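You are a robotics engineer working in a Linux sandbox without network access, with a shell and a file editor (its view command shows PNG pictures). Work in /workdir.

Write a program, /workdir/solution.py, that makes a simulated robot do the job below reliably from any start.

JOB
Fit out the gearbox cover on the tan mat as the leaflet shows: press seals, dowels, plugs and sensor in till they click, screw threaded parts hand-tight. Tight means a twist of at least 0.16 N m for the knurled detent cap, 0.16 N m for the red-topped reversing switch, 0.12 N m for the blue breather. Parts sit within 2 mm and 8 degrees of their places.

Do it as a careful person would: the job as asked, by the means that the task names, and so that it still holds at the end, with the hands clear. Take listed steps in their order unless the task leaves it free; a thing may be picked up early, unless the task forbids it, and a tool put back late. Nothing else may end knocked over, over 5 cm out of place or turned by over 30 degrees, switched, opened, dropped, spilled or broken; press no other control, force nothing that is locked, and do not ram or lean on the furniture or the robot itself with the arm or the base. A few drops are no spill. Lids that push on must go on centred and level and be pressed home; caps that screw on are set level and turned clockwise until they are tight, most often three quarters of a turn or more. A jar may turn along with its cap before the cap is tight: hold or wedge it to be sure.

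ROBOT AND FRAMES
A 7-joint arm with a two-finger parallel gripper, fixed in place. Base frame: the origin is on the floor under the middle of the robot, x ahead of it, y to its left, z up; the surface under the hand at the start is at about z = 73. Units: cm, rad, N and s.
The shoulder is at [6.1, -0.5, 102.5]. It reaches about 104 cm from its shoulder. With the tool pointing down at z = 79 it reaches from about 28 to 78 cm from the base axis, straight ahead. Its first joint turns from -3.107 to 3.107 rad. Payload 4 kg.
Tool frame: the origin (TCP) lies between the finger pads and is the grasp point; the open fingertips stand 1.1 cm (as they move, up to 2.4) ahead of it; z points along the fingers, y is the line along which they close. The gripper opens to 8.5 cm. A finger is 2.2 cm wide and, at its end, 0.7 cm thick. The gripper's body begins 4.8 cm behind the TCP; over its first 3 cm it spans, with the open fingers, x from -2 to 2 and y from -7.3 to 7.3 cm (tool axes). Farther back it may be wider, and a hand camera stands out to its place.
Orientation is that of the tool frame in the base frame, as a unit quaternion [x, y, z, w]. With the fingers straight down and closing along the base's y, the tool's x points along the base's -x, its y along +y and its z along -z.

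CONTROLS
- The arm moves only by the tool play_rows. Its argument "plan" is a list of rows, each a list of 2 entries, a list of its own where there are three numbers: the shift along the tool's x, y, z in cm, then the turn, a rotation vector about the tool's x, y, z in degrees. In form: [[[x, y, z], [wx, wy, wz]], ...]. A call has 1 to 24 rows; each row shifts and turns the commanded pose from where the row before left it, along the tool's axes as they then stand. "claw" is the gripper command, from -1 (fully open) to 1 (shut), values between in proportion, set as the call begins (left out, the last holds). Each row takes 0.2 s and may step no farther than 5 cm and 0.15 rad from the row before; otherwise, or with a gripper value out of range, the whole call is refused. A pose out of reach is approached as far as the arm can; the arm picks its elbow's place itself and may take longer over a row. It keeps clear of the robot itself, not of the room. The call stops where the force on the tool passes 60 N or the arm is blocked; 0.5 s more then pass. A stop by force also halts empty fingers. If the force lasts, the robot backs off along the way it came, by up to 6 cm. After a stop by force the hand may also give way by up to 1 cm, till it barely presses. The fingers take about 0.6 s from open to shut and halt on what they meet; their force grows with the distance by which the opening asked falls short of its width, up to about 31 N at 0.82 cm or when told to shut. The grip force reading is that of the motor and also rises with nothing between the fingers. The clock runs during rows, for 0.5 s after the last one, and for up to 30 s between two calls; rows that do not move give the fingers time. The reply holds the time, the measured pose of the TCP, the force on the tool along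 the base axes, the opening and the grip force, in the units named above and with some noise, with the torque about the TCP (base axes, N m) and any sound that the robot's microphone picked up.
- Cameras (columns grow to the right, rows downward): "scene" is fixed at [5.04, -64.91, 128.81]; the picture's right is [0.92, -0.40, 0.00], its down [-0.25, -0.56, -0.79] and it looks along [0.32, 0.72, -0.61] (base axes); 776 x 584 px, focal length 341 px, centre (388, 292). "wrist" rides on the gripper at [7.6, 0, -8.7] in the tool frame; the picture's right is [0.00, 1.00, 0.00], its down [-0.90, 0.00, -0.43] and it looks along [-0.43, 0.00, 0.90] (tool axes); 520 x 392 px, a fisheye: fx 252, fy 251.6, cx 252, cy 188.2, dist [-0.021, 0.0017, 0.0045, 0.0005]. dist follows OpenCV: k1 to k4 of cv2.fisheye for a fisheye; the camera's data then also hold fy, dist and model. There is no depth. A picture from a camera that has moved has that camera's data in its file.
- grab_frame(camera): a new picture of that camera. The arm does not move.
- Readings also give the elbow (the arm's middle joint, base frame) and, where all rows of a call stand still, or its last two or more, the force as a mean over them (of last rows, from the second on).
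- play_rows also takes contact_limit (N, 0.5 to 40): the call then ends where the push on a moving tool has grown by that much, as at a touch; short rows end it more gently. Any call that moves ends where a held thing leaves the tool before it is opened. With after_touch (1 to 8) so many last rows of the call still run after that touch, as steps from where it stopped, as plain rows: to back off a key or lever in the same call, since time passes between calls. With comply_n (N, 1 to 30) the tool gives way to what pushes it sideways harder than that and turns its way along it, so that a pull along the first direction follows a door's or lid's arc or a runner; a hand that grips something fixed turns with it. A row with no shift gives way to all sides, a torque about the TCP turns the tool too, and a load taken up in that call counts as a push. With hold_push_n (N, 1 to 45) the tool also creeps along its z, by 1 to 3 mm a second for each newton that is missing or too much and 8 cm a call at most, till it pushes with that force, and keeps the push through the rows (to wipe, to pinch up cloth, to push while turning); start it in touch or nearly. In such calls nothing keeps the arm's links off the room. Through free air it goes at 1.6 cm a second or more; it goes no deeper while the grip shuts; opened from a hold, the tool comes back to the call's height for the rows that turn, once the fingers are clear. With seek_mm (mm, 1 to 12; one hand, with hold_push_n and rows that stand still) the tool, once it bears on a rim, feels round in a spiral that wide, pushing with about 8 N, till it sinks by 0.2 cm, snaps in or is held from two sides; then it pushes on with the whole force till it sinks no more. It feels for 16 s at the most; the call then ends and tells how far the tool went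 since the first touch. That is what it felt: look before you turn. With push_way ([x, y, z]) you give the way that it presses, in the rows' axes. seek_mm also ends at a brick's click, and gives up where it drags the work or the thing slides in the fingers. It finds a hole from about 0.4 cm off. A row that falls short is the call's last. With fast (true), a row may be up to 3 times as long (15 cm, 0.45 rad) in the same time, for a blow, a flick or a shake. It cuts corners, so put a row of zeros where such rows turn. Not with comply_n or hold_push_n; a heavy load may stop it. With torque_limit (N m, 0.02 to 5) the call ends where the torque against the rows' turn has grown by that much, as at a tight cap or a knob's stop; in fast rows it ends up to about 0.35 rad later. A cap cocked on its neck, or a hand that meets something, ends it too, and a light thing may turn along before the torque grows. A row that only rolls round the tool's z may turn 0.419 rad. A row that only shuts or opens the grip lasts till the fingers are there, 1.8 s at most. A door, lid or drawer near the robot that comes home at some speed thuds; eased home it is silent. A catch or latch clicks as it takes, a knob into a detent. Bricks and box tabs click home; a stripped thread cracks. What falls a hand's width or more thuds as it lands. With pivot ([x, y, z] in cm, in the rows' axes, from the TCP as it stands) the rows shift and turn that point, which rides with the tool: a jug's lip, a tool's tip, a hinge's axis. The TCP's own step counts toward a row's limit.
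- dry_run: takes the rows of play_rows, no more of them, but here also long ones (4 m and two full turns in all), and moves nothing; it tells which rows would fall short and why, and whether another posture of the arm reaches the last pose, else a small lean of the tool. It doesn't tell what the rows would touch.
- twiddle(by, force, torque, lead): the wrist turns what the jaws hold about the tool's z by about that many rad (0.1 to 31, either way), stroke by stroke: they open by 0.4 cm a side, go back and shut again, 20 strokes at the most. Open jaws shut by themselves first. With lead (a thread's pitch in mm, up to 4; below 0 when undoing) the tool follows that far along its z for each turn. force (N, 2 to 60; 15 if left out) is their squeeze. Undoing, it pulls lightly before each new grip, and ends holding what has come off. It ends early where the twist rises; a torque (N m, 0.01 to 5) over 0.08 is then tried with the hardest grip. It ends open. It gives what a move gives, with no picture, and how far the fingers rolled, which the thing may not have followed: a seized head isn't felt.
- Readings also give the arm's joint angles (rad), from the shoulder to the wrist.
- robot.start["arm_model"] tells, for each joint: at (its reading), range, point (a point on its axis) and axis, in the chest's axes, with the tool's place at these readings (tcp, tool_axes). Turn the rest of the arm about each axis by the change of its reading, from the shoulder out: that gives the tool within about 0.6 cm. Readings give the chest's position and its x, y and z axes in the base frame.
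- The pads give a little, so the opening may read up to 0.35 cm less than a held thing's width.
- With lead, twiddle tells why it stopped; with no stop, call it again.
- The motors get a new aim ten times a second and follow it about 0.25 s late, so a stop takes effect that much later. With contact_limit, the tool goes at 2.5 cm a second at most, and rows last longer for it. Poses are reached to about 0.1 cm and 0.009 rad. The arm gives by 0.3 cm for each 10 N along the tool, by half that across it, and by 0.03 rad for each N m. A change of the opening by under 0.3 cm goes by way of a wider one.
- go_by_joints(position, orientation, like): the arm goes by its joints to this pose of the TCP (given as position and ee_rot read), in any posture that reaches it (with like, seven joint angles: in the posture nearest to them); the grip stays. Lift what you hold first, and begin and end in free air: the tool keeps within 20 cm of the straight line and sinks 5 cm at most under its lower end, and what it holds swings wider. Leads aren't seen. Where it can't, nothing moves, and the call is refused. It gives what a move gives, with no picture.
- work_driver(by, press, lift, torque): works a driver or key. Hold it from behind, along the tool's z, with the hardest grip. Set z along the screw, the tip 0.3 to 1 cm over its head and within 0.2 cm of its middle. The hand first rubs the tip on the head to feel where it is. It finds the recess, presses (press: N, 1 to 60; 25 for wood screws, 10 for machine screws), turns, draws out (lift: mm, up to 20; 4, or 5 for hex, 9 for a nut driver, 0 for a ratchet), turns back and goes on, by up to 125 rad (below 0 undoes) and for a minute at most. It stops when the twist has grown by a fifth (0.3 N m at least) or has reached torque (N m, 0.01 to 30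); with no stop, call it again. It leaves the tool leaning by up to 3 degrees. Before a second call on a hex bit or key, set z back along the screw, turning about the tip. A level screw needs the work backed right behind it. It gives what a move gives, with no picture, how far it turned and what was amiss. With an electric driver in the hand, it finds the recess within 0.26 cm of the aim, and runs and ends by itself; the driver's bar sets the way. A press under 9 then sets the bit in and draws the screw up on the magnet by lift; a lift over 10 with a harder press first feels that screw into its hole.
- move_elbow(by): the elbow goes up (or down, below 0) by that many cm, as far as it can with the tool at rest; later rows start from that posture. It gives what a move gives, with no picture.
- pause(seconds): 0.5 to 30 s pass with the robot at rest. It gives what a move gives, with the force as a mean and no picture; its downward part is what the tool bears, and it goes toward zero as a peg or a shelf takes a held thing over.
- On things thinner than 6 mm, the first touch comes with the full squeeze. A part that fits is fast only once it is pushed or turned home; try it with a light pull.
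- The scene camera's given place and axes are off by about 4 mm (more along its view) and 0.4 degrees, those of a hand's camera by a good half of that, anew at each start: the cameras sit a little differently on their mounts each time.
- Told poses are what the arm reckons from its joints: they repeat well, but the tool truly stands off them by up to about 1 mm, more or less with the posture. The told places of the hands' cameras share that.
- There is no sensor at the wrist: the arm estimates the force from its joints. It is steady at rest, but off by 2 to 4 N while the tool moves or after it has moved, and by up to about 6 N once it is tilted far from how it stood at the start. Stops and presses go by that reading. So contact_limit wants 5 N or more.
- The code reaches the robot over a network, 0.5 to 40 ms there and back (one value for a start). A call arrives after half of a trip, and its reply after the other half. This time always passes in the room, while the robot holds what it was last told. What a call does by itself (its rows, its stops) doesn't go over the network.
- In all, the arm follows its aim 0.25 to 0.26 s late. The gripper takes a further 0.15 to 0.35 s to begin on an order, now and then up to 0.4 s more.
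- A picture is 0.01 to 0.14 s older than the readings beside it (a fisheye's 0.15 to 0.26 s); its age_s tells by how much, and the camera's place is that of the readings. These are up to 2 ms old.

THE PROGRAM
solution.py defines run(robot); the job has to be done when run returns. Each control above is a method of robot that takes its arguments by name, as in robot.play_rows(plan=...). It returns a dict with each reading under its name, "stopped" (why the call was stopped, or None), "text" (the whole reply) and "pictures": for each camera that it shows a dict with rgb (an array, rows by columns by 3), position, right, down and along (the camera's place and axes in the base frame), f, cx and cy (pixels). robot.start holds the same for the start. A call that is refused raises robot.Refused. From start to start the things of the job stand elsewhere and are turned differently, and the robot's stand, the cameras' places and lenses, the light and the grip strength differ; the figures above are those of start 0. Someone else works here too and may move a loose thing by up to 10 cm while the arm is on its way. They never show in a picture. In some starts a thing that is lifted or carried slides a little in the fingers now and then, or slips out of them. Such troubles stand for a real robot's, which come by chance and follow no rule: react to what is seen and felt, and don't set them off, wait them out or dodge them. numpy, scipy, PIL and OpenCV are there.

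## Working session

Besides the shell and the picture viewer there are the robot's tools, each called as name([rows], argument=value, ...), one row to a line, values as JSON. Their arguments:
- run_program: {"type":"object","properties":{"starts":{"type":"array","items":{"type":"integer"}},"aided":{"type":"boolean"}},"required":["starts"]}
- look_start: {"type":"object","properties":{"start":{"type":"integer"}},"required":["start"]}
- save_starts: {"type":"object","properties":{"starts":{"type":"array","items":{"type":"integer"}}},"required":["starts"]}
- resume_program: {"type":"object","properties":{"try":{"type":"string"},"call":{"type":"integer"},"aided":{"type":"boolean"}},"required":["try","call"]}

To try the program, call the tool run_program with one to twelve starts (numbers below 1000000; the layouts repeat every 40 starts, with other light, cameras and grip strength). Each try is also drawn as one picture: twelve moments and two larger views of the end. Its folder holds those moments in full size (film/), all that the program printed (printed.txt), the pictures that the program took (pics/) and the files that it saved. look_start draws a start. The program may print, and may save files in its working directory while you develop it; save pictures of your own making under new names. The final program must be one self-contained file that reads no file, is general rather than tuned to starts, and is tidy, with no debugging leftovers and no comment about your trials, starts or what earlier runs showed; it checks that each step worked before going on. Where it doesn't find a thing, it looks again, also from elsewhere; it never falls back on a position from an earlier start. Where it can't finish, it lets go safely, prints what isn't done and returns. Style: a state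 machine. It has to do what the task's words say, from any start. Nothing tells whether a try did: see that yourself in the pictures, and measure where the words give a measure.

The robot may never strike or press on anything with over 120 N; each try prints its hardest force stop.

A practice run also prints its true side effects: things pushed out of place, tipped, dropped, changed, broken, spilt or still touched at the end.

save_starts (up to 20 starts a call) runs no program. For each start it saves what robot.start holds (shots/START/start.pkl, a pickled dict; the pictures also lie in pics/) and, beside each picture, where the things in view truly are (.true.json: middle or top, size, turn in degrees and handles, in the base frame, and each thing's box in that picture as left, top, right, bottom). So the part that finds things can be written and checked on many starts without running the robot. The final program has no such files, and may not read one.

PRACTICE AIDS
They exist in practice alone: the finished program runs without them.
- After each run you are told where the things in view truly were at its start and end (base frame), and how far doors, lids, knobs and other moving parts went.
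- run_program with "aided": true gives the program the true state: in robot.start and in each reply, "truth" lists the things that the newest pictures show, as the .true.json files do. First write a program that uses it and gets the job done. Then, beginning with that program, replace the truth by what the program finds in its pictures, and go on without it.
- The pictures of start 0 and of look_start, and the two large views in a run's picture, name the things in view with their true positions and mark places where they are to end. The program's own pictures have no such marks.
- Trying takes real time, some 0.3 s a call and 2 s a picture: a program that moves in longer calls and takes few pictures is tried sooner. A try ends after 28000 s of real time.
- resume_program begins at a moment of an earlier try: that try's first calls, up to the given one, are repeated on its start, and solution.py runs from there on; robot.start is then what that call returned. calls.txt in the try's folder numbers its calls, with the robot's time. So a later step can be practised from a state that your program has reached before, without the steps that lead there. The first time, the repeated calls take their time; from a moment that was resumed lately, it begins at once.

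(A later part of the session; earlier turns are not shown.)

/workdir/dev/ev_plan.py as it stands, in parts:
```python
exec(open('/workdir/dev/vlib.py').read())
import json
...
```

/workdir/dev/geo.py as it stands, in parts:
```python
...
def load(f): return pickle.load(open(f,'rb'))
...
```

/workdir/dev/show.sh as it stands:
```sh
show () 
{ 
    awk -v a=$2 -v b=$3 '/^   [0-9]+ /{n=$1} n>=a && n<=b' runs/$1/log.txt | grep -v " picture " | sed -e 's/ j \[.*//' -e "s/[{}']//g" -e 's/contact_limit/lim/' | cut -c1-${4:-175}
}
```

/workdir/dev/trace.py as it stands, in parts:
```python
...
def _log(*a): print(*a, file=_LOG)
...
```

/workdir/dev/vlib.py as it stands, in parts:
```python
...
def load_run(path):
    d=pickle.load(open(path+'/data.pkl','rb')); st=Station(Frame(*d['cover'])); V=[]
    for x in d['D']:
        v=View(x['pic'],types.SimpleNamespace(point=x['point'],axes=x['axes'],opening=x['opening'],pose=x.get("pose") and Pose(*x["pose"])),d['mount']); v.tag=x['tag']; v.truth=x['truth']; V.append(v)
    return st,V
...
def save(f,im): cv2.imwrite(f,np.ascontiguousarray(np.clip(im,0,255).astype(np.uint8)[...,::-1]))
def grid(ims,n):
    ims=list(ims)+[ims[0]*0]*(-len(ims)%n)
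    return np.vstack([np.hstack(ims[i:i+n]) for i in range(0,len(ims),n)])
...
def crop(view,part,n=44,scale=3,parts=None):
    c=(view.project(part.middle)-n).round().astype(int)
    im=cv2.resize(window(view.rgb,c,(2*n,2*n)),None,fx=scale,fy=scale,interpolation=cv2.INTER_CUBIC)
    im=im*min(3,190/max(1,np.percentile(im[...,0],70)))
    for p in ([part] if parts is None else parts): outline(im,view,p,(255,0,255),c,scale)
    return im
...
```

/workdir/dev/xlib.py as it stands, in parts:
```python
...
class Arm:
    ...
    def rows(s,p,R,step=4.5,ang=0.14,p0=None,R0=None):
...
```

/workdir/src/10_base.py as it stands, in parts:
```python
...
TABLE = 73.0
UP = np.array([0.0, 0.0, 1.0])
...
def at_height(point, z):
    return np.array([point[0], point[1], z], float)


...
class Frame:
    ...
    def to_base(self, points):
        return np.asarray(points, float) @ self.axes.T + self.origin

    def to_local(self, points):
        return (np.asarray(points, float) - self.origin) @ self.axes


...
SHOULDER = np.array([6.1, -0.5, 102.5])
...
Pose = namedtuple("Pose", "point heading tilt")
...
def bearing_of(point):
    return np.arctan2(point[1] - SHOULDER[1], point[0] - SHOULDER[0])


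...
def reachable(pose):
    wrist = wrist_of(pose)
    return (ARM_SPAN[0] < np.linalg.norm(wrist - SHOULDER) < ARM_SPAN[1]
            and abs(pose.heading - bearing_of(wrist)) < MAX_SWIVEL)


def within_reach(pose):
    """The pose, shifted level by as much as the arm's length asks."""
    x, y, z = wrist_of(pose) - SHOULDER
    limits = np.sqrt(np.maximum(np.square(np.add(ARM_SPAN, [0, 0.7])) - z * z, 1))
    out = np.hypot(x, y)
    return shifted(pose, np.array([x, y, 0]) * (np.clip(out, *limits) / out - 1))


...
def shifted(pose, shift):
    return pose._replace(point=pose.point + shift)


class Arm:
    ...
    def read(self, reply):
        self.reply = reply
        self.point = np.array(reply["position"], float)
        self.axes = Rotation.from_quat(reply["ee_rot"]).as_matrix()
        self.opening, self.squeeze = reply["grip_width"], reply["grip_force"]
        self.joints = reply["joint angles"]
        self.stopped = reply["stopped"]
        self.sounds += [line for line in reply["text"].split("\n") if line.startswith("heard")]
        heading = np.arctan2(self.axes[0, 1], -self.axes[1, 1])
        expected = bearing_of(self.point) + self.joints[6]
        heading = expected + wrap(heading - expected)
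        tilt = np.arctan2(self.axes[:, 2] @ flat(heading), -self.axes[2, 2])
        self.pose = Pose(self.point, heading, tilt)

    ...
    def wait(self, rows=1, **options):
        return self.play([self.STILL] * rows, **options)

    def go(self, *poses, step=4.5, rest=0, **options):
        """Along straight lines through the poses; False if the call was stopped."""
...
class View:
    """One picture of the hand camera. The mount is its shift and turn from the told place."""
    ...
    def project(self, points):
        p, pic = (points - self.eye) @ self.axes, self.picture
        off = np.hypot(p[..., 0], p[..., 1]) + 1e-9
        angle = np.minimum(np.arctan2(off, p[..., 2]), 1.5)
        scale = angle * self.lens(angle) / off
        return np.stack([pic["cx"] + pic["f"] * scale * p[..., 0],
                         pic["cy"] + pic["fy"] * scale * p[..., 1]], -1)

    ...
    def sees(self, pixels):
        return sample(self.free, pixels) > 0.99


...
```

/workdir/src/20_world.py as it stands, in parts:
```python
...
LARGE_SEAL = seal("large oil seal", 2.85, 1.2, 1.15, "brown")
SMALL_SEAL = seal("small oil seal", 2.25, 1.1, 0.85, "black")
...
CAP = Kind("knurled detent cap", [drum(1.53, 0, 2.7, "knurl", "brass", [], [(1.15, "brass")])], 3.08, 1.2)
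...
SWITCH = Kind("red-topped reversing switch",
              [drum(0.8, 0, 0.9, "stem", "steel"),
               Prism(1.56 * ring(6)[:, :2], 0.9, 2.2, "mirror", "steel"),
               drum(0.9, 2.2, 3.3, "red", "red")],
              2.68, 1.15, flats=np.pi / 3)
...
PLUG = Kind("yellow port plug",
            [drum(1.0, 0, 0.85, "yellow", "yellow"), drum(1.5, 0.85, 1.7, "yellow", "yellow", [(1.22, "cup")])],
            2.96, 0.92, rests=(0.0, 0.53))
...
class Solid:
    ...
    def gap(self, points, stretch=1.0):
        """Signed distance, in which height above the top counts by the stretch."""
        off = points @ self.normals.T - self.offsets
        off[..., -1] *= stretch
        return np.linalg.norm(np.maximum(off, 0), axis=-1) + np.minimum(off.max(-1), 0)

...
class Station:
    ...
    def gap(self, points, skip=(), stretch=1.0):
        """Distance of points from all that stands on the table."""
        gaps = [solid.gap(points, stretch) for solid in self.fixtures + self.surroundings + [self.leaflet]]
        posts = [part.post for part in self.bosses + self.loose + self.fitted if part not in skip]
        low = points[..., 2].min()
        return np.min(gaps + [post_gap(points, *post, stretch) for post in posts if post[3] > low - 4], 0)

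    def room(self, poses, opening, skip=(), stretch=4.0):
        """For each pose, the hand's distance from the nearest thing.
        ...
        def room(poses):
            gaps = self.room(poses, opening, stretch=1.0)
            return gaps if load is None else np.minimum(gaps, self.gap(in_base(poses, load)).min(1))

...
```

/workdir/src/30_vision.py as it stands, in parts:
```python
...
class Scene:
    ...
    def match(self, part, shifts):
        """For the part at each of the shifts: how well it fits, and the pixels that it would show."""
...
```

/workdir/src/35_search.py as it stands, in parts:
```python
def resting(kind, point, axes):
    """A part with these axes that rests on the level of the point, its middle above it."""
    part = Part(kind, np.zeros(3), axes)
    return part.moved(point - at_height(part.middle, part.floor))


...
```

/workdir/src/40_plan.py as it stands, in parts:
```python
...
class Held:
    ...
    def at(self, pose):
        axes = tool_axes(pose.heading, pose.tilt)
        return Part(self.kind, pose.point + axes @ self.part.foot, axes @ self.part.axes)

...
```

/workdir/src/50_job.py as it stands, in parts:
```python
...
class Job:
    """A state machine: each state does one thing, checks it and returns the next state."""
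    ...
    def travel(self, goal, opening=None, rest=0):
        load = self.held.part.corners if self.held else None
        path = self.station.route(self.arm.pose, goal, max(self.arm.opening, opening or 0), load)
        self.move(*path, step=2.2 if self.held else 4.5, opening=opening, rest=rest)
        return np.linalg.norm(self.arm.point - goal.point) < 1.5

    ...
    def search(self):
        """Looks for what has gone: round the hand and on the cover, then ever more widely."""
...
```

```bash
cd /workdir && cat > dev/drop.py <<'E'


# ---- development: drops parts on purpose, to practise the rescue (not part of the final program)
DROP_SHARE = 0.5
_plain = dict(next_step=Job.next_step, carry=Job.carry, set_down=Job.set_down, best_grip=best_grip)
def next_step(self):
    global UPRIGHT_TILTS
    if not hasattr(self, 'rng'): self.rng = np.random.default_rng(int(np.asarray(self.robot.start['pictures']['wrist']['rgb']).sum()) % 100000)
    self.drop = None
    if self.todo:
        k = self.todo[0].kind
        if k in (CAP, PLUG, LARGE_SEAL, SMALL_SEAL, SWITCH) and self.rng.random() < 0.3: self.drop = 'flip'
        elif self.rng.random() < DROP_SHARE: self.drop = self.rng.choice(['cover', 'cover', 'mat'])
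    _G['flip'] = self.drop == 'flip'
    return _plain['next_step'](self)
_G = {}
def best_grip(station, part, step):
    global UPRIGHT_TILTS, needed_tilt
    if _G.get('flip') and part.standing:
        keep = UPRIGHT_TILTS, needed_tilt
        UPRIGHT_TILTS = np.radians([-40, -35, -30]); needed_tilt = lambda *a: -0.7
        g = _plain['best_grip'](station, part, step); UPRIGHT_TILTS, needed_tilt = keep
        if g: return g
    return _plain['best_grip'](station, part, step)
def _drop(self):
    how, self.drop, st, rng, arm = self.drop, None, self.station, self.rng, self.arm
    _G['flip'] = False
    for _ in range(3000):
        if how == 'cover': p = st.cover.to_base([rng.uniform(-9, 7), rng.uniform(-16, 15), 0]); tilt = rng.uniform(0, 0.5)
        else:
            p = st.cover.to_base([rng.uniform(-16, 5), rng.uniform(-28, 28), 0]); tilt = 1.35 if how == 'flip' else rng.uniform(0.3, 1.2)
            if st.gap(at_height(p, 74)[None])[0] < 4 or not 40 < np.linalg.norm((p - SHOULDER)[:2]) < 80: continue
        for z in np.arange(76, 86, 0.5):
            pose = Pose(at_height(p, z), bearing_of(p) + rng.uniform(-0.2, 0.2), tilt)
            c = self.held.at(pose).corners
            if reachable(pose) and st.room([pose], self.held.width + 2, stretch=1.0)[0] > 0.8 and min(st.gap(c).min(), c[:, 2].min() - TABLE) > 1.0: break
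        else: continue
        break
    _log(f'  DROP {how} at {pose.point.round(1)} local {st.cover.to_local(pose.point).round(1)} tilt {np.degrees(pose.tilt):.0f}')
    self.travel(pose)
    arm.wait(4, opening=self.held.width + 2)
    arm.go(within_reach(shifted(arm.pose, 2 * UP)))
    return self.lost
def carry(self): return _drop(self) if self.drop else _plain['carry'](self)
def set_down(self): return _drop(self) if self.drop else _plain['set_down'](self)
Job.next_step, Job.carry, Job.set_down = next_step, carry, set_down
E
cat build.sh; ./build.sh dev/trace.py dev/drop.py; python -c "import solution"
```

```text
#!/bin/sh
# build.sh [dev files...]: concatenates the sources (and optional dev add-ons) into solution.py
cd /workdir && cat src/*.py "$@" > solution.py && python3 -c "import solution" && rm -rf __pycache__ && wc -l solution.py
1861 solution.py
```

run_program(starts=[93,98,100,101,103,104,105,106], aided=true)

```text
start 93: the program ran to its end; ended at 2115 s after 1065 calls; force stops 0; side effects: none; picture: runs/018_start93/film.png
truly, at the start (base frame, cm): large ball bearing middle [42.9, 40.9, 73.8], turned 5.0 degrees; small ball bearing middle [70.9, 1.1, 73.7], turned -85.0 degrees; detent plunger middle [79.0, 11.8, 74.9], turned 105.0 degrees; green detent spring middle [47.7, 31.2, 74.3], turned -160.0 degrees; large oil seal middle [62.9, 64.5, 73.6], turned -148.0 degrees; small oil seal middle [84.1, -2.8, 73.6], turned -46.0 degrees; hollow dowel middle [41.4, 49.5, 74.1], turned -37.0 degrees; hollow dowel middle [87.5, 1.3, 74.1], turned 107.0 degrees; yellow port plug middle [51.7, 27.3, 73.8], turned 177.0 degrees; yellow port plug middle [32.0, 39.7, 73.8], turned 32.0 degrees; yellow port plug middle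 [52.8, 55.3, 73.8], turned 26.0 degrees; knurled detent cap middle [39.7, 31.1, 74.3], turned 97.0 degrees; black speed sensor middle [56.6, 19.8, 75.2], turned 57.0 degrees; red-topped reversing switch middle [68.2, 12.9, 74.6], turned -141.0 degrees; blue breather middle [78.7, 1.1, 74.7], turned 127.0 degrees
truly, at the end (base frame, cm): large ball bearing middle [62.7, 32.6, 77.0], turned 7.0 degrees; small ball bearing middle [58.3, 30.0, 76.9], turned -45.0 degrees; detent plunger middle [75.5, 26.6, 78.1], turned 131.0 degrees; green detent spring middle [66.4, 26.5, 76.9], turned 111.0 degrees; large oil seal middle [62.7, 32.7, 77.5], turned -152.0 degrees; small oil seal middle [84.1, -2.8, 73.6], turned -46.0 degrees; hollow dowel middle [55.7, 31.2, 77.3], turned -60.0 degrees; hollow dowel middle [81.8, 21.4, 77.3], turned 24.0 degrees; yellow port plug middle [63.8, 23.9, 77.3], turned 154.0 degrees; yellow port plug middle [73.0, -0.8, 73.8], turned -86.0 degrees; yellow port plug middle [68.9, 35.2, 77.3], turned 5.0 degrees; knurled detent cap middle [39.7, 31.1, 74.3], turned 97.0 degrees; black speed sensor middle [69.4, 21.9, 78.6], turned -45.0 degrees; red-topped reversing switch middle [60.0, 6.8, 74.4], turned 141.0 degrees; blue breather middle [76.5, 20.2, 78.8], turned 149.0 degrees; gearbox cover leaflet middle [84.1, 41.9, 86.3], turned -43.0 degrees
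Not done: small ball bearing (small): it was not found.
Not done: small oil seal (small): the part below it is not in.
Not done: green detent spring (detent): it was not found.
Not done: knurled detent cap (detent): the part below it is not in.
Not done: red-topped reversing switch (switch): it was not found.
Not done: yellow port plug (port 2): it took too many tries.

start 98: the program ran to its end; ended at 2368 s after 1122 calls; force stops 0; side effects: none; picture: runs/018_start98/film.png
truly, at the start (base frame, cm): large ball bearing middle [37.9, 53.3, 73.8], turned -41.0 degrees; small ball bearing middle [94.0, 14.0, 73.7], turned -25.0 degrees; detent plunger middle [79.8, -1.5, 74.9], turned -27.0 degrees; green detent spring middle [35.7, 33.8, 74.3], turned -130.0 degrees; large oil seal middle [52.0, 57.7, 73.6], turned -175.0 degrees; small oil seal middle [62.1, 2.5, 73.6], turned -4.0 degrees; hollow dowel middle [47.5, 46.9, 74.1], turned -37.0 degrees; hollow dowel middle [35.6, 24.1, 74.1], turned 20.0 degrees; yellow port plug middle [49.0, 38.6, 73.8], turned 145.0 degrees; yellow port plug middle [32.6, 43.8, 73.8], turned 107.0 degrees; yellow port plug middle [37.8, 38.9, 73.8], turned 22.0 degrees; knurled detent cap middle [37.4, 28.9, 74.3], turned -80.0 degrees; black speed sensor middle [58.8, 14.5, 75.2], turned -93.0 degrees; red-topped reversing switch middle [76.5, 2.5, 74.6], turned -133.0 degrees; blue breather middle [86.4, 14.2, 74.7], turned 93.0 degrees; gearbox cover leaflet middle [77.2, 40.1, 86.3], turned -43.0 degrees
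truly, at the end (base frame, cm): small ball bearing middle [63.0, 29.9, 76.9], turned -18.0 degrees; large oil seal middle [55.6, 32.7, 77.5], turned 168.0 degrees; small oil seal middle [71.2, 13.5, 74.9], turned 79.0 degrees; hollow dowel middle [74.8, 21.4, 77.3], turned -59.0 degrees; hollow dowel middle [48.6, 31.2, 77.3], turned 23.0 degrees; yellow port plug middle [55.5, 32.7, 78.2], turned -153.0 degrees; yellow port plug middle [61.8, 35.2, 77.3], turned 82.0 degrees; yellow port plug middle [52.5, 27.0, 77.3], turned -48.0 degrees; knurled detent cap middle [68.5, 26.6, 79.2], turned -24.0 degrees; black speed sensor middle [62.4, 21.9, 78.6], turned -46.0 degrees; red-topped reversing switch middle [39.7, 48.8, 74.6], turned -49.0 degrees; blue breather middle [69.4, 20.2, 78.8], turned 92.0 degrees; gearbox cover leaflet middle [77.2, 40.1, 86.3], turned -43.0 degrees; sun shaft bearing middle [35.4, 61.5, 73.6], turned -128.0 degrees; planet gear middle [28.7, 55.5, 74.2], turned 42.0 degrees
Not done: small oil seal (small): it took too many tries.
Not done: red-topped reversing switch (switch): it took too many tries.
Not done: yellow port plug (port 3): it was not found.

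start 100: the program ran to its end; ended at 2283 s after 1115 calls; force stops 0; side effects: none; picture: runs/018_start100/film.png
truly, at the start (base frame, cm): large ball bearing middle [29.7, 34.0, 73.8], turned -134.0 degrees; small ball bearing middle [56.2, 6.9, 73.7], turned 73.0 degrees; detent plunger middle [33.6, 21.7, 74.9], turned -78.0 degrees; green detent spring middle [61.7, -1.2, 74.3], turned 165.0 degrees; large oil seal middle [42.2, 61.3, 73.6], turned 46.0 degrees; small oil seal middle [68.7, -0.9, 73.6], turned -47.0 degrees; hollow dowel middle [47.0, 53.4, 74.1], turned -120.0 degrees; hollow dowel middle [63.2, 9.6, 74.1], turned -179.0 degrees; yellow port plug middle [24.0, 42.1, 73.8], turned 97.0 degrees; yellow port plug middle [42.2, 48.0, 73.8], turned 44.0 degrees; yellow port plug middle [43.5, 16.4, 73.8], turned 30.0 degrees; knurled detent cap middle [18.8, 38.2, 74.3], turned 34.0 degrees; black speed sensor middle [72.5, 4.3, 75.2], turned 115.0 degrees; red-topped reversing switch middle [83.3, 15.8, 74.6], turned 102.0 degrees; blue breather middle [51.2, 11.1, 74.7], turned -49.0 degrees; gearbox cover leaflet middle [71.4, 39.9, 86.3], turned -45.0 degrees
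truly, at the end (base frame, cm): large ball bearing middle [48.5, 32.6, 77.0], turned -153.0 degrees; small ball bearing middle [55.9, 29.9, 76.9], turned 96.0 degrees; large oil seal middle [48.5, 32.7, 77.5], turned -85.0 degrees; small oil seal middle [60.9, -1.5, 75.2], turned -15.0 degrees; hollow dowel middle [41.5, 31.2, 77.3], turned -112.0 degrees; hollow dowel middle [63.2, 9.6, 74.1], turned -179.0 degrees; yellow port plug middle [49.6, 23.9, 77.3], turned -127.0 degrees; yellow port plug middle [45.4, 27.0, 77.3], turned 25.0 degrees; yellow port plug middle [54.7, 35.2, 77.3], turned 42.0 degrees; knurled detent cap middle [61.4, 26.6, 79.2], turned -14.0 degrees; black speed sensor middle [55.3, 21.9, 78.6], turned -45.0 degrees; red-topped reversing switch middle [58.8, 14.7, 78.4], turned 83.0 degrees; blue breather middle [62.4, 20.2, 78.8], turned -52.0 degrees; gearbox cover leaflet middle [71.4, 39.9, 86.3], turned -45.0 degrees
Not done: small oil seal (small): it was not found.
Not done: hollow dowel (dowel 2): it took too many tries.

start 101: the program ran to its end; ended at 1722 s after 767 calls; force stops 0; side effects: none; picture: runs/018_start101/film.png
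truly, at the start (base frame, cm): large ball bearing middle [40.6, 49.2, 73.8], turned -58.0 degrees; small ball bearing middle [52.6, -15.3, 73.7], turned 54.0 degrees; detent plunger middle [46.5, 3.3, 74.9], turned -1.0 degrees; green detent spring middle [51.5, 36.9, 74.3], turned 37.0 degrees; large oil seal middle [68.4, 45.5, 73.6], turned -130.0 degrees; small oil seal middle [41.0, 20.9, 73.6], turned -44.0 degrees; hollow dowel middle [63.9, 38.5, 74.1], turned -128.0 degrees; hollow dowel middle [40.9, -4.1, 74.1], turned 83.0 degrees; yellow port plug middle [39.5, 29.6, 73.8], turned 163.0 degrees; yellow port plug middle [40.4, 37.3, 73.8], turned -117.0 degrees; yellow port plug middle [51.3, 50.4, 73.8], turned 147.0 degrees; knurled detent cap middle [56.5, 37.2, 74.3], turned -108.0 degrees; black speed sensor middle [70.2, -14.2, 75.2], turned 80.0 degrees; red-topped reversing switch middle [42.3, 9.5, 74.6], turned 54.0 degrees; blue breather middle [36.4, 9.5, 74.7], turned 163.0 degrees; gearbox cover leaflet middle [78.6, 18.5, 86.3], turned -90.0 degrees
truly, at the end (base frame, cm): large ball bearing middle [57.4, 23.8, 77.0], turned -88.0 degrees; small ball bearing middle [60.6, 16.6, 76.9], turned 92.0 degrees; detent plunger middle [61.1, 5.0, 76.8], turned 151.0 degrees; green detent spring middle [51.5, 36.9, 74.3], turned 37.0 degrees; large oil seal middle [38.3, -14.7, 73.6], turned 141.0 degrees; small oil seal middle [60.6, 16.6, 77.5], turned -58.0 degrees; hollow dowel middle [63.0, 2.3, 77.3], turned -14.0 degrees; hollow dowel middle [51.4, 27.7, 77.3], turned 128.0 degrees; yellow port plug middle [63.6, 21.2, 77.3], turned 156.0 degrees; yellow port plug middle [51.2, 22.0, 77.3], turned -141.0 degrees; yellow port plug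 middle [52.0, 16.8, 77.3], turned 46.0 degrees; knurled detent cap middle [56.5, 37.2, 74.3], turned -108.0 degrees; black speed sensor middle [54.6, 11.4, 78.6], turned -90.0 degrees; red-topped reversing switch middle [52.0, 3.8, 78.4], turned 71.0 degrees; blue breather middle [58.4, 5.2, 78.8], turned -156.0 degrees; gearbox cover leaflet middle [78.6, 18.5, 86.3], turned -90.0 degrees
Not done: large oil seal (large): it took too many tries.
Not done: detent plunger (detent): it was not found.
Not done: green detent spring (detent): the part below it is not in.
Not done: knurled detent cap (detent): the part below it is not in.

start 103: the program ran to its end; ended at 3016 s after 1434 calls; force stops 0; side effects: none; picture: runs/018_start103/film.png
truly, at the start (base frame, cm): large ball bearing middle [51.0, 67.3, 73.8], turned 43.0 degrees; small ball bearing middle [35.3, 32.5, 73.7], turned 129.0 degrees; detent plunger middle [44.5, 29.5, 74.9], turned 101.0 degrees; green detent spring middle [58.5, 12.7, 74.3], turned -103.0 degrees; large oil seal middle [41.9, 50.7, 73.6], turned -168.0 degrees; small oil seal middle [72.3, 9.3, 73.6], turned 0.0 degrees; hollow dowel middle [45.5, 23.7, 74.1], turned 114.0 degrees; hollow dowel middle [51.3, 22.1, 74.1], turned -144.0 degrees; yellow port plug middle [35.1, 42.8, 73.8], turned -154.0 degrees; yellow port plug middle [24.9, 41.1, 73.8], turned 67.0 degrees; yellow port plug middle [16.8, 45.3, 73.8], turned 163.0 degrees; knurled detent cap middle [33.6, 54.5, 74.3], turned -169.0 degrees; black speed sensor middle [79.4, 14.1, 75.2], turned 125.0 degrees; red-topped reversing switch middle [51.1, 15.6, 74.6], turned 20.0 degrees; blue breather middle [83.5, 22.2, 74.7], turned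 66.0 degrees
truly, at the end (base frame, cm): large ball bearing middle [48.5, 39.7, 77.0], turned -11.0 degrees; small ball bearing middle [55.8, 36.9, 76.9], turned 85.0 degrees; large oil seal middle [48.5, 39.7, 77.5], turned -164.0 degrees; small oil seal middle [55.9, 36.9, 77.5], turned -8.0 degrees; hollow dowel middle [66.8, 20.4, 73.7], turned 81.0 degrees; hollow dowel middle [41.5, 38.3, 77.3], turned -141.0 degrees; yellow port plug middle [45.4, 34.1, 77.3], turned -156.0 degrees; yellow port plug middle [72.8, 32.2, 73.8], turned -149.0 degrees; yellow port plug middle [54.7, 42.3, 77.3], turned 158.0 degrees; knurled detent cap middle [61.4, 33.6, 79.2], turned 165.0 degrees; black speed sensor middle [55.3, 29.0, 78.6], turned -45.0 degrees; red-topped reversing switch middle [58.8, 21.8, 78.4], turned 29.0 degrees; blue breather middle [62.4, 27.3, 78.8], turned -154.0 degrees; gearbox cover leaflet middle [72.2, 48.6, 86.3], turned -45.0 degrees
Not done: hollow dowel (dowel 2): it took too many tries.
Not done: yellow port plug (port 3): it took too many tries.

start 104: the program ran to its end; ended at 1612 s after 775 calls; force stops 0; side effects: none; picture: runs/018_start104/film.png
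truly, at the start (base frame, cm): large ball bearing middle [26.5, 28.5, 73.8], turned -21.0 degrees; small ball bearing middle [54.3, -3.5, 73.7], turned 101.0 degrees; detent plunger middle [39.8, 7.6, 74.9], turned 86.0 degrees; green detent spring middle [55.6, 3.8, 74.3], turned 124.0 degrees; large oil seal middle [38.0, 36.2, 73.6], turned -60.0 degrees; small oil seal middle [66.3, -14.8, 73.6], turned -136.0 degrees; hollow dowel middle [40.2, 42.5, 74.1], turned -178.0 degrees; hollow dowel middle [43.5, 12.6, 74.1], turned 87.0 degrees; yellow port plug middle [45.1, 46.4, 73.8], turned -36.0 degrees; yellow port plug middle [33.8, 14.0, 73.8], turned -40.0 degrees; yellow port plug middle [35.6, 19.1, 73.8], turned -36.0 degrees; knurled detent cap middle [32.5, 25.4, 74.3], turned -42.0 degrees; black speed sensor middle [79.9, 6.4, 75.2], turned -1.0 degrees; red-topped reversing switch middle [89.6, 15.2, 74.6], turned -15.0 degrees; blue breather middle [79.8, -3.6, 74.7], turned 131.0 degrees; gearbox cover leaflet middle [69.7, 34.3, 86.3], turned -45.0 degrees
truly, at the end (base frame, cm): large ball bearing middle [48.5, 25.6, 77.0], turned 29.0 degrees; small ball bearing middle [55.9, 22.8, 76.9], turned 126.0 degrees; large oil seal middle [48.5, 25.6, 77.5], turned -76.0 degrees; small oil seal middle [55.9, 22.8, 77.5], turned 140.0 degrees; hollow dowel middle [67.7, 14.3, 77.3], turned 138.0 degrees; hollow dowel middle [41.5, 24.1, 77.3], turned 106.0 degrees; yellow port plug middle [45.4, 19.9, 77.3], turned -137.0 degrees; yellow port plug middle [54.7, 28.1, 77.3], turned -8.0 degrees; yellow port plug middle [49.6, 16.8, 77.3], turned 10.0 degrees; knurled detent cap middle [61.4, 19.5, 79.2], turned -59.0 degrees; black speed sensor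 middle [55.3, 14.8, 78.6], turned -45.0 degrees; red-topped reversing switch middle [58.8, 7.6, 78.4], turned 15.0 degrees; blue breather middle [62.4, 13.1, 78.8], turned 150.0 degrees; gearbox cover leaflet middle [69.7, 34.3, 86.3], turned -45.0 degrees
All parts are fitted.

start 105: the program ran to its end; ended at 2130 s after 959 calls; force stops 0; side effects: none; picture: runs/018_start105/film.png
truly, at the start (base frame, cm): large ball bearing middle [19.6, 47.2, 73.8], turned 47.0 degrees; small ball bearing middle [46.3, 8.0, 73.7], turned 103.0 degrees; detent plunger middle [55.2, 2.7, 74.9], turned 93.0 degrees; green detent spring middle [40.7, 43.9, 74.3], turned -44.0 degrees; large oil seal middle [31.6, 46.7, 73.6], turned 41.0 degrees; small oil seal middle [63.3, -3.8, 73.6], turned 53.0 degrees; hollow dowel middle [24.2, 40.9, 74.1], turned 73.0 degrees; hollow dowel middle [65.8, 5.0, 74.1], turned -169.0 degrees; yellow port plug middle [32.4, 24.2, 73.8], turned -145.0 degrees; yellow port plug middle [18.0, 33.5, 73.8], turned -96.0 degrees; yellow port plug middle [39.3, 14.6, 73.8], turned 48.0 degrees; knurled detent cap middle [36.9, 61.0, 74.3], turned -8.0 degrees; black speed sensor middle [52.9, -2.9, 75.2], turned 148.0 degrees; red-topped reversing switch middle [70.6, 12.0, 74.6], turned 96.0 degrees; blue breather middle [71.3, 4.0, 74.7], turned 127.0 degrees; gearbox cover leaflet middle [64.7, 39.8, 86.3], turned -45.0 degrees
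truly, at the end (base frame, cm): large ball bearing middle [41.4, 32.6, 77.0], turned 3.0 degrees; large oil seal middle [41.4, 32.7, 77.5], turned 26.0 degrees; small oil seal middle [48.8, 29.8, 77.5], turned -22.0 degrees; hollow dowel middle [60.6, 21.4, 77.3], turned 34.0 degrees; hollow dowel middle [34.5, 31.2, 77.3], turned -121.0 degrees; yellow port plug middle [38.3, 27.0, 77.3], turned -113.0 degrees; yellow port plug middle [42.6, 23.9, 77.3], turned 79.0 degrees; yellow port plug middle [47.7, 35.2, 77.3], turned 94.0 degrees; knurled detent cap middle [54.3, 26.6, 79.2], turned -38.0 degrees; black speed sensor middle [48.2, 21.9, 78.6], turned -45.0 degrees; red-topped reversing switch middle [51.8, 14.7, 78.4], turned 144.0 degrees; blue breather middle [55.3, 20.2, 78.8], turned -122.0 degrees; gearbox cover leaflet middle [64.7, 39.8, 86.3], turned -45.0 degrees
All parts are fitted.

start 106: the program ran to its end; ended at 2007 s after 934 calls; force stops 0; side effects: none; picture: runs/018_start106/film.png
truly, at the start (base frame, cm): large ball bearing middle [49.0, 66.6, 73.8], turned 150.0 degrees; small ball bearing middle [42.4, 27.0, 73.7], turned -74.0 degrees; detent plunger middle [64.1, 5.1, 74.9], turned 128.0 degrees; green detent spring middle [65.2, 20.8, 74.3], turned 17.0 degrees; large oil seal middle [38.3, 59.0, 73.6], turned 1.0 degrees; small oil seal middle [71.9, 11.3, 73.6], turned -47.0 degrees; hollow dowel middle [44.4, 32.5, 74.1], turned 122.0 degrees; hollow dowel middle [62.9, 17.3, 74.1], turned 157.0 degrees; yellow port plug middle [33.0, 41.9, 73.8], turned -149.0 degrees; yellow port plug middle [25.3, 50.3, 73.8], turned 37.0 degrees; yellow port plug middle [53.7, 20.9, 73.8], turned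 -56.0 degrees; knurled detent cap middle [34.4, 49.0, 74.3], turned -35.0 degrees; black speed sensor middle [49.2, 30.9, 75.2], turned -74.0 degrees; red-topped reversing switch middle [88.8, 25.5, 74.6], turned 119.0 degrees; blue breather middle [64.8, 12.9, 74.7], turned -123.0 degrees; bronze planet bush middle [15.6, 58.0, 74.2], turned 170.0 degrees
truly, at the end (base frame, cm): large ball bearing middle [52.0, 43.3, 77.0], turned 103.0 degrees; small ball bearing middle [59.4, 40.4, 76.9], turned -73.0 degrees; large oil seal middle [52.1, 43.3, 77.5], turned -15.0 degrees; small oil seal middle [59.4, 40.4, 77.5], turned -20.0 degrees; hollow dowel middle [45.0, 41.8, 77.3], turned 128.0 degrees; hollow dowel middle [71.2, 32.0, 77.3], turned 171.0 degrees; yellow port plug middle [58.3, 45.8, 77.3], turned -135.0 degrees; yellow port plug middle [48.9, 37.6, 77.3], turned 6.0 degrees; yellow port plug middle [53.2, 34.5, 77.3], turned -57.0 degrees; knurled detent cap middle [64.9, 37.2, 79.2], turned -62.0 degrees; black speed sensor middle [58.8, 32.5, 78.6], turned -45.0 degrees; red-topped reversing switch middle [62.4, 25.3, 78.4], turned -149.0 degrees; blue breather middle [65.9, 30.8, 78.8], turned -109.0 degrees; gearbox cover leaflet middle [74.7, 51.1, 86.3], turned -44.0 degrees
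All parts are fitted.
```

```bash
cd /workdir && cat > dev/drops.py <<'E'
"""Per deliberate drop: where it landed and the states that followed."""
import sys,re,glob
for d in sys.argv[1:]:
  for f in sorted(glob.glob(d+'/log.txt'),key=lambda f:int(f.split('start')[1].split('/')[0])):
    print('==',f.split('/')[-2]); n=0; cur=None; rows=[]
    for l in open(f):
        m=re.match(r'   (\d+) ',l)
        if m: n=int(m[1])
        m=re.match(r'([a-z_]+) (.*?) ?sw ',l)
        if m:
            if m[1]=='next_step': cur=None
            elif cur is not None: cur[-1].append(m[1])
            name=m[2]
        elif 'DROP' in l: cur=[name.split('/')[0][-14:],n,l.split()[1],None,[]]; rows.append(cur)
        elif cur and cur[3] is None and 'TRUTH lost' in l:
            m=re.search(r'\[(.*?)\] yaw \S+ tilt (\d+)',l); cur[3]=f"z{m[1].split(', ')[2]}/{m[2]}" if m else 'unseen'
        elif cur and l.startswith(('GAVE','REFUSED','Trace')): cur[-1].append('<'+l.strip()[8:30]+'>')
        elif cur and 'passed its limit' in l: cur[-1].append(f'!60N@{n}')
    for name,n,how,land,st in rows:
        s=' '.join(st[2:]).replace('approach pick carry set_in','OK').replace('approach pick set_down','re').replace('approach inspect','insp').replace('start_thread screw ','').replace('press done','.').replace('take_out set_down','out')
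        print(f'  {name} @{n} {how} {land}:',re.sub(r'\b(\w+ \w+ \w+|\w+ \w+|\w+)( \1\b){2,}',lambda m:f'({m[1]})*',s)[:150])
E
python dev/drops.py 'runs/018_*'
```

```text
== 018_start93
  e ball bearing @33 cover z77.5/14: re inspect OK .
  l ball bearing @105 cover z77.6/27: <it was not found>
   detent spring @235 cover z76.9/90: <it was not found>
  versing switch @325 cover z77.6/95: re inspect approach pick search insp approach pick search insp approach pick search <it was not found>
  hollow dowel @542 cover z76.9/90: (approach drag search)* re inspect re inspect OK .
  llow port plug @726 cover z73.8/180: (approach pick search)* approach <it took too many tries>
== 018_start98
  small oil seal @127 cover z75.3/67: insp approach drag search insp approach drag search insp approach drag search insp approach drag search insp approach approach drag search approach <i
  detent plunger @279 cover z78.1/0: re inspect OK .
   detent spring @380 cover z73.7/90: insp re inspect search OK .
  led detent cap @473 flip z74.8/20: OK start_thread set_in start_thread set_in start_thread out approach OK .
  versing switch @627 flip z74.3/90: insp approach pick lost search insp approach approach pick lost search insp approach pick search approach pick search insp re inspect approach search 
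  k speed sensor @865 cover z75.4/137: re inspect re inspect OK .
  llow port plug @1069 cover z78.2/0: <it was not found>
== 018_start100
  large oil seal @85 cover z76.9/0: re inspect OK .
  small oil seal @197 cover z75.2/90: insp re inspect search <it was not found>
  detent plunger @356 cover z76.8/97: re inspect re inspect OK .
   detent spring @451 cover z74.3/0: OK .
  blue breather @530 mat z74.3/90: insp re inspect re inspect OK .
  llow port plug @965 flip z74.3/55: OK .
== 018_start101
  large oil seal @88 flip z73.6/180: insp re inspect (approach approach approach)* approach <it took too many tries>
  detent plunger @206 cover z79.2/0: <it was not found>
  blue breather @267 cover z77.4/90: approach pick lost search re inspect re inspect OK .
  k speed sensor @422 mat z74.0/95: insp (re inspect)* OK .
  hollow dowel @555 cover z73.7/90: OK .
  hollow dowel @613 mat z73.7/90: insp re inspect OK .
== 018_start103
  e ball bearing @35 cover z77.9/27: re inspect OK .
  l ball bearing @112 mat z73.7/0: OK .
  large oil seal @170 mat z73.6/0: OK .
   detent spring @271 cover z77.5/0: re inspect search OK .
  blue breather @388 cover z77.9/0: approach pick search re inspect OK .
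  hollow dowel @547 cover z74.1/0: OK .
  llow port plug @765 cover z73.8/180: OK .
  llow port plug @1051 flip z74.1/26: OK .
== 018_start104
  e ball bearing @32 mat z73.8/0: OK .
   detent spring @188 cover z73.7/90: insp re inspect re inspect search OK .
  blue breather @337 mat z74.8/127: insp re inspect re inspect OK .
  versing switch @442 flip z74.4/109: insp approach pick search insp re inspect OK .
  llow port plug @639 cover z74.2/55: OK .
  llow port plug @727 flip z73.8/0: OK .
== 018_start105
  e ball bearing @32 cover z77.6/16: re inspect OK .
  l ball bearing @103 mat z73.7/0: OK .
  blue breather @294 cover z77.3/70: re inspect re inspect approach pick search insp re inspect OK .
  k speed sensor @481 cover z78.1/95: re inspect re inspect approach approach pick search insp (re inspect)* OK .
  llow port plug @790 flip z73.8/0: OK .
  llow port plug @845 mat z73.8/0: OK .
  llow port plug @904 flip z73.8/0: OK .
== 018_start106
   detent spring @197 cover z73.7/90: insp re inspect re inspect search OK .
  versing switch @393 cover z77.9/37: re inspect OK .
  k speed sensor @480 cover z74.2/97: insp (re inspect)* OK .
  llow port plug @780 cover z77.5/159: re inspect OK .
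  llow port plug @862 flip z74.1/17: OK .
```

```bash
cd /workdir && python dev/sum.py 'runs/018_start100' 'runs/018_start103' | grep -E "==|dowel|plug" | cut -c1-330; grep -n "^next_step" -A1 runs/018_start100/log.txt | grep -E "dowel"; . dev/show.sh;  awk '/^   [0-9]+ /{n=$1} /^approach hollow dowel\/dowel 2/{print n; exit}' runs/018_start100/log.txt
```

```text
== 018_start100 find_cover survey
  hollow dowel/dowel 2 @729: approach (inspect re)* inspect approach <GAVE UP it took too many tries>
  yellow port plug/port 1 @957: re lost search !blocked@972 OK seek press done
  yellow port plug/port 3 @1044: approach inspect re inspect re inspect OK seek press done
== 018_start103 find_cover survey
  hollow dowel/dowel 1 @539: approach pick carry lost search OK seek press done
  hollow dowel/dowel 2 @596: approach inspect approach drag search approach inspect approach drag search approach inspect approach drag search approach inspect approach drag search approach inspect approach drag search approach inspect approach drag search approach <GAVE UP it took too many tries>
  yellow port plug/port 1 @754: approach pick carry lost search OK seek press done
  yellow port plug/port 2 @816: approach pick search approach pick search approach pick search approach pick search approach pick search approach pick search approach pick search approach pick search approach pick search re lost search OK press done
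  yellow port plug/port 3 @1102: approach pick search approach pick search approach pick search approach pick search approach pick search approach pick search approach pick search approach pick search approach pick search approach pick search approach pick search approach pick search approach <GAVE UP it took too many tries>
958-approach hollow dowel/dowel 1 sw -0 tilt 1 j [0.4, 0.7, -0.0, 1.4, 0.0, 1.0, -0.0]
995:next_step hollow dowel/dowel 1 sw 0 tilt 0 j [0.6, 0.6, -0.1, 1.7, 0.1, 0.8, -0.1]
996-approach hollow dowel/dowel 2 sw 0 tilt 0 j [0.6, 0.6, -0.1, 1.7, 0.1, 0.8, -0.1]
1317:next_step hollow dowel/dowel 2 sw 63 tilt 12 j [-0.6, 0.7, -0.5, 1.7, 0.1, 0.7, 1.1]
729
```

```bash
cd /workdir && grep -E "^  (part|missing|TRUE|TRUTH (set_down|lost))" <(awk '/^   [0-9]+ /{n=$1} n>=729 && n<=790' runs/018_start100/log.txt) | cut -c1-260; echo; grep -E "^  (part|missing|TRUE|TRUTH (set_down|lost))" <(awk '/^   [0-9]+ /{n=$1} n>=547 && n<=640' runs/018_start103/log.txt) | cut -c1-260
```

```text
  missing [] odd [('hollow dowel', [54.4, 2.1, 75.9], [0.89, -0.2, 0.4], 2483, 1144)]
  TRUE [([63.2, 9.6, 74.1], 0), ([41.5, 31.2, 77.3], 1)]
  part [53.42  2.27 75.48] axis [ 0.89 -0.2   0.4 ] q 2.17 grip cost 2.21 w 1.4 open 2.9 tilt 0
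  TRUTH set_down [63.2, 9.6, 74.1] yaw -179.0 tilt 0 z [73.0, 75.2] from bore [ -4.5  -11.97] in hand off [ 7.   -9.27  4.8 ]
  missing [] odd [('hollow dowel', [60.4, 0.8, 76.5], [-0.87, 0.18, 0.45], 2647, 1229)]
  TRUE [([63.2, 9.6, 74.1], 0)]
  part [61.41  0.61 76.01] axis [-0.87  0.18  0.45] q 2.15 grip cost 2.26 w 1.4 open 2.9 tilt 35
  TRUTH set_down [63.2, 9.6, 74.1] yaw -179.0 tilt 0 z [73.0, 75.2] from bore [ -4.5  -11.97] in hand off [-2.36 -9.15  4.94]
  missing [] odd [('hollow dowel', [58.2, -0.0, 76.4], [-0.85, 0.22, 0.47], 2623, 1245)]
  TRUE [([63.2, 9.6, 74.1], 0)]
  part [59.1  -0.26 75.91] axis [-0.85  0.22  0.47] q 2.11 grip cost 2.26 w 1.4 open 2.9 tilt 35
  TRUTH set_down [63.2, 9.6, 74.1] yaw -179.0 tilt 0 z [73.0, 75.2] from bore [ -4.5  -11.97] in hand off [ -1.02 -10.54   5.82]

  TRUTH lost [51.3, 22.1, 74.1] yaw -144.0 tilt 0 z [73.0, 75.2] from bore [  9.76 -16.02] in hand off [-12.49   2.33   5.97]
  missing [] odd [('hollow dowel', [67.0, 20.3, 73.7], [0.98, -0.17, 0.0], 1829, 1285)]
  TRUE [([66.9, 20.4, 73.7], 90), ([51.3, 22.1, 74.1], 0)]
  part [51.34 21.97 73.  ] axis [0. 0. 1.] q 1.86 grip cost 0.20 w 1.4 open 2.9 tilt 0
  missing [] odd [('hollow dowel', [67.0, 20.3, 73.7], [-0.98, 0.22, 0.0], 1019, 734)]
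  TRUE [([66.9, 20.4, 73.7], 90), ([41.5, 38.3, 77.3], 1)]
  missing [] odd [('hollow dowel', [66.9, 20.2, 73.7], [0.98, -0.17, 0.0], 2296, 1548)]
  TRUE [([66.9, 20.4, 73.7], 90), ([41.5, 38.3, 77.3], 1)]
  missing [] odd [('hollow dowel', [66.9, 20.2, 73.7], [-0.98, 0.18, 0.0], 929, 745)]
  TRUE [([66.9, 20.4, 73.7], 90), ([41.5, 38.3, 77.3], 1)]
```

```bash
cd /workdir && grep -E "^  (part|missing|TRUE|TRUTH (set_down|lost))" <(awk '/^   [0-9]+ /{n=$1} n>=765 && n<=870' runs/018_start103/log.txt) | cut -c1-260; . dev/show.sh; show 018_start103 816 828
```

```text
  TRUTH lost [68.4, 35.2, 73.8] yaw -140.0 tilt 180 z [73.0, 74.7] from bore [13.64 -6.95] in hand off [-1.08  1.64 11.  ]
  missing [] odd [('hollow dowel', [66.9, 20.2, 73.7], [0.99, -0.14, 0.0], 2157, 1507)]
  TRUE [([35.1, 42.8, 73.8], 0), ([68.4, 35.2, 73.8], 180), ([16.8, 45.3, 73.8], 0)]
  part [16.92 45.09 73.  ] axis [0. 0. 1.] q 2.34 grip cost 0.03 w 2.96 open 4.5 tilt 0
  part [68.56 35.16 73.  ] axis [0. 0. 1.] q 1.39 grip cost 1.77 w 2.96 open 4.5 tilt 9
  missing [] odd [('hollow dowel', [66.9, 20.2, 73.7], [0.99, -0.14, 0.0], 2157, 1507)]
  TRUE [([35.1, 42.8, 73.8], 0), ([68.5, 35.2, 73.8], 180), ([54.7, 42.3, 77.3], 0)]
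  part [68.66 35.14 73.  ] axis [0. 0. 1.] q 1.30 grip cost 1.95 w 2.96 open 4.5 tilt 9
  missing [] odd [('hollow dowel', [66.9, 20.2, 73.7], [0.99, -0.14, 0.0], 2157, 1507)]
  TRUE []
  part [68.85 35.02 73.  ] axis [0. 0. 1.] q 1.46 grip cost 2.22 w 2.96 open 4.5 tilt 9
  TRUTH done [54.7, 42.3, 77.3] yaw 158.0 tilt 0 z [76.4, 78.1] from bore [-0.06  0.15]
next_step yellow port plug/port 1 sw -0 tilt -0
approach yellow port plug/port 2 sw -0 tilt -0
   817 t1767 6 claw: -0.05 p[67.51, 34.22, 82.39] f[-1, -2, 0] w4.48 g0.0 
pick yellow port plug/port 2 sw 15 tilt 9
  part [68.56 35.16 73.  ] axis [0. 0. 1.] q 1.39 grip cost 1.77 w 2.96 open 4.5 tilt 9
   819 t1768 1 claw: -0.05 p[67.96, 34.68, 80.26] f[0, -2, -2] w4.48 g0.0 
   820 t1769 1  p[68.3, 34.79, 78.58] f[-1, -2, -2] w4.48 g0.0 
   821 t1771 5 lim: 10 p[68.4, 35.06, 76.28] f[-1, -1, -2] w4.48 g0.1 
   822 t1772 1  p[68.39, 35.07, 76.43] f[0, -1, -2] w4.48 g0.0 
   823 t1773 1  p[68.53, 34.99, 76.24] f[0, 0, -2] w4.48 g0.1 
   824 t1773 1  p[68.42, 35.14, 76.34] f[0, -1, -2] w4.48 g0.0 
   825 t1775 3 claw: 1.0 p[68.45, 35.07, 76.47] f[0, -2, 1] w2.04 g22.8 
   826 t1777 3 claw: -0.05 p[68.44, 35.09, 76.41] f[-2, -3, -1] w4.51 g0.2 
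   827 t1778 2  p[68.29, 34.89, 78.36] f[0, -1, -1] w4.51 g0.0 
   828 t1779 2  p[67.96, 34.65, 80.37] f[-1, -2, 1] w4.51 g0.1 
search yellow port plug/port 2 sw 15 tilt 9
```

```bash
cd /workdir && export OMP_NUM_THREADS=1 && cat > /tmp/a.py <<'E'
exec(open('/workdir/dev/vlib.py').read())
import sys
# closest pictures of parts with given tilt range
name,lo,hi=sys.argv[1],int(sys.argv[2]),int(sys.argv[3])
k=[k for k in KINDS if name in k.name][0]; ims=[]; seen=collections.Counter() if 0 else {}
for run in sorted(glob.glob('/workdir/runs/018_*')):
    d=pickle.load(open(run+'/data.pkl','rb'))
    for i,x in enumerate(d['D']):
        if x['tag'] not in('inspect','approach','search'): continue
        for t in x['truth'] or []:
            if t['name']==k.name and lo<=t['tilt']<=hi and t['centre'][2]<76:
                c=np.array(t['centre']); key=(run,tuple((c/6).round()),x['tag'])
                if np.linalg.norm(c-x['pic']['position'])>23.5 or seen.get(key,0)>=(2 if x['tag']=='inspect' else 1): continue
                v=View(x['pic'],types.SimpleNamespace(point=x['point'],axes=x['axes'],opening=x['opening'],pose=None),d['mount'])
                if not v.sees(v.project(c[None]))[0]: continue
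                seen[key]=seen.get(key,0)+1
                p=resting(k,at_height(c,TABLE),np.diag([1.,-1,-1]))
                im=crop(v,p,40,3,parts=None if len(sys.argv)>4 else []); cv2.putText(im,f"{run[-3:]} {x['n']} {t['tilt']}",(2,14),0,0.45,(0,0,255),1); ims.append(im)
save('/tmp/a.png',grid(ims[:15],5))
E
sed -i 's/collections.Counter() if 0 else //' /tmp/a.py; cp /tmp/a.py dev/gallery.py; python dev/gallery.py plug 170 180
```

```text
(no output)
```

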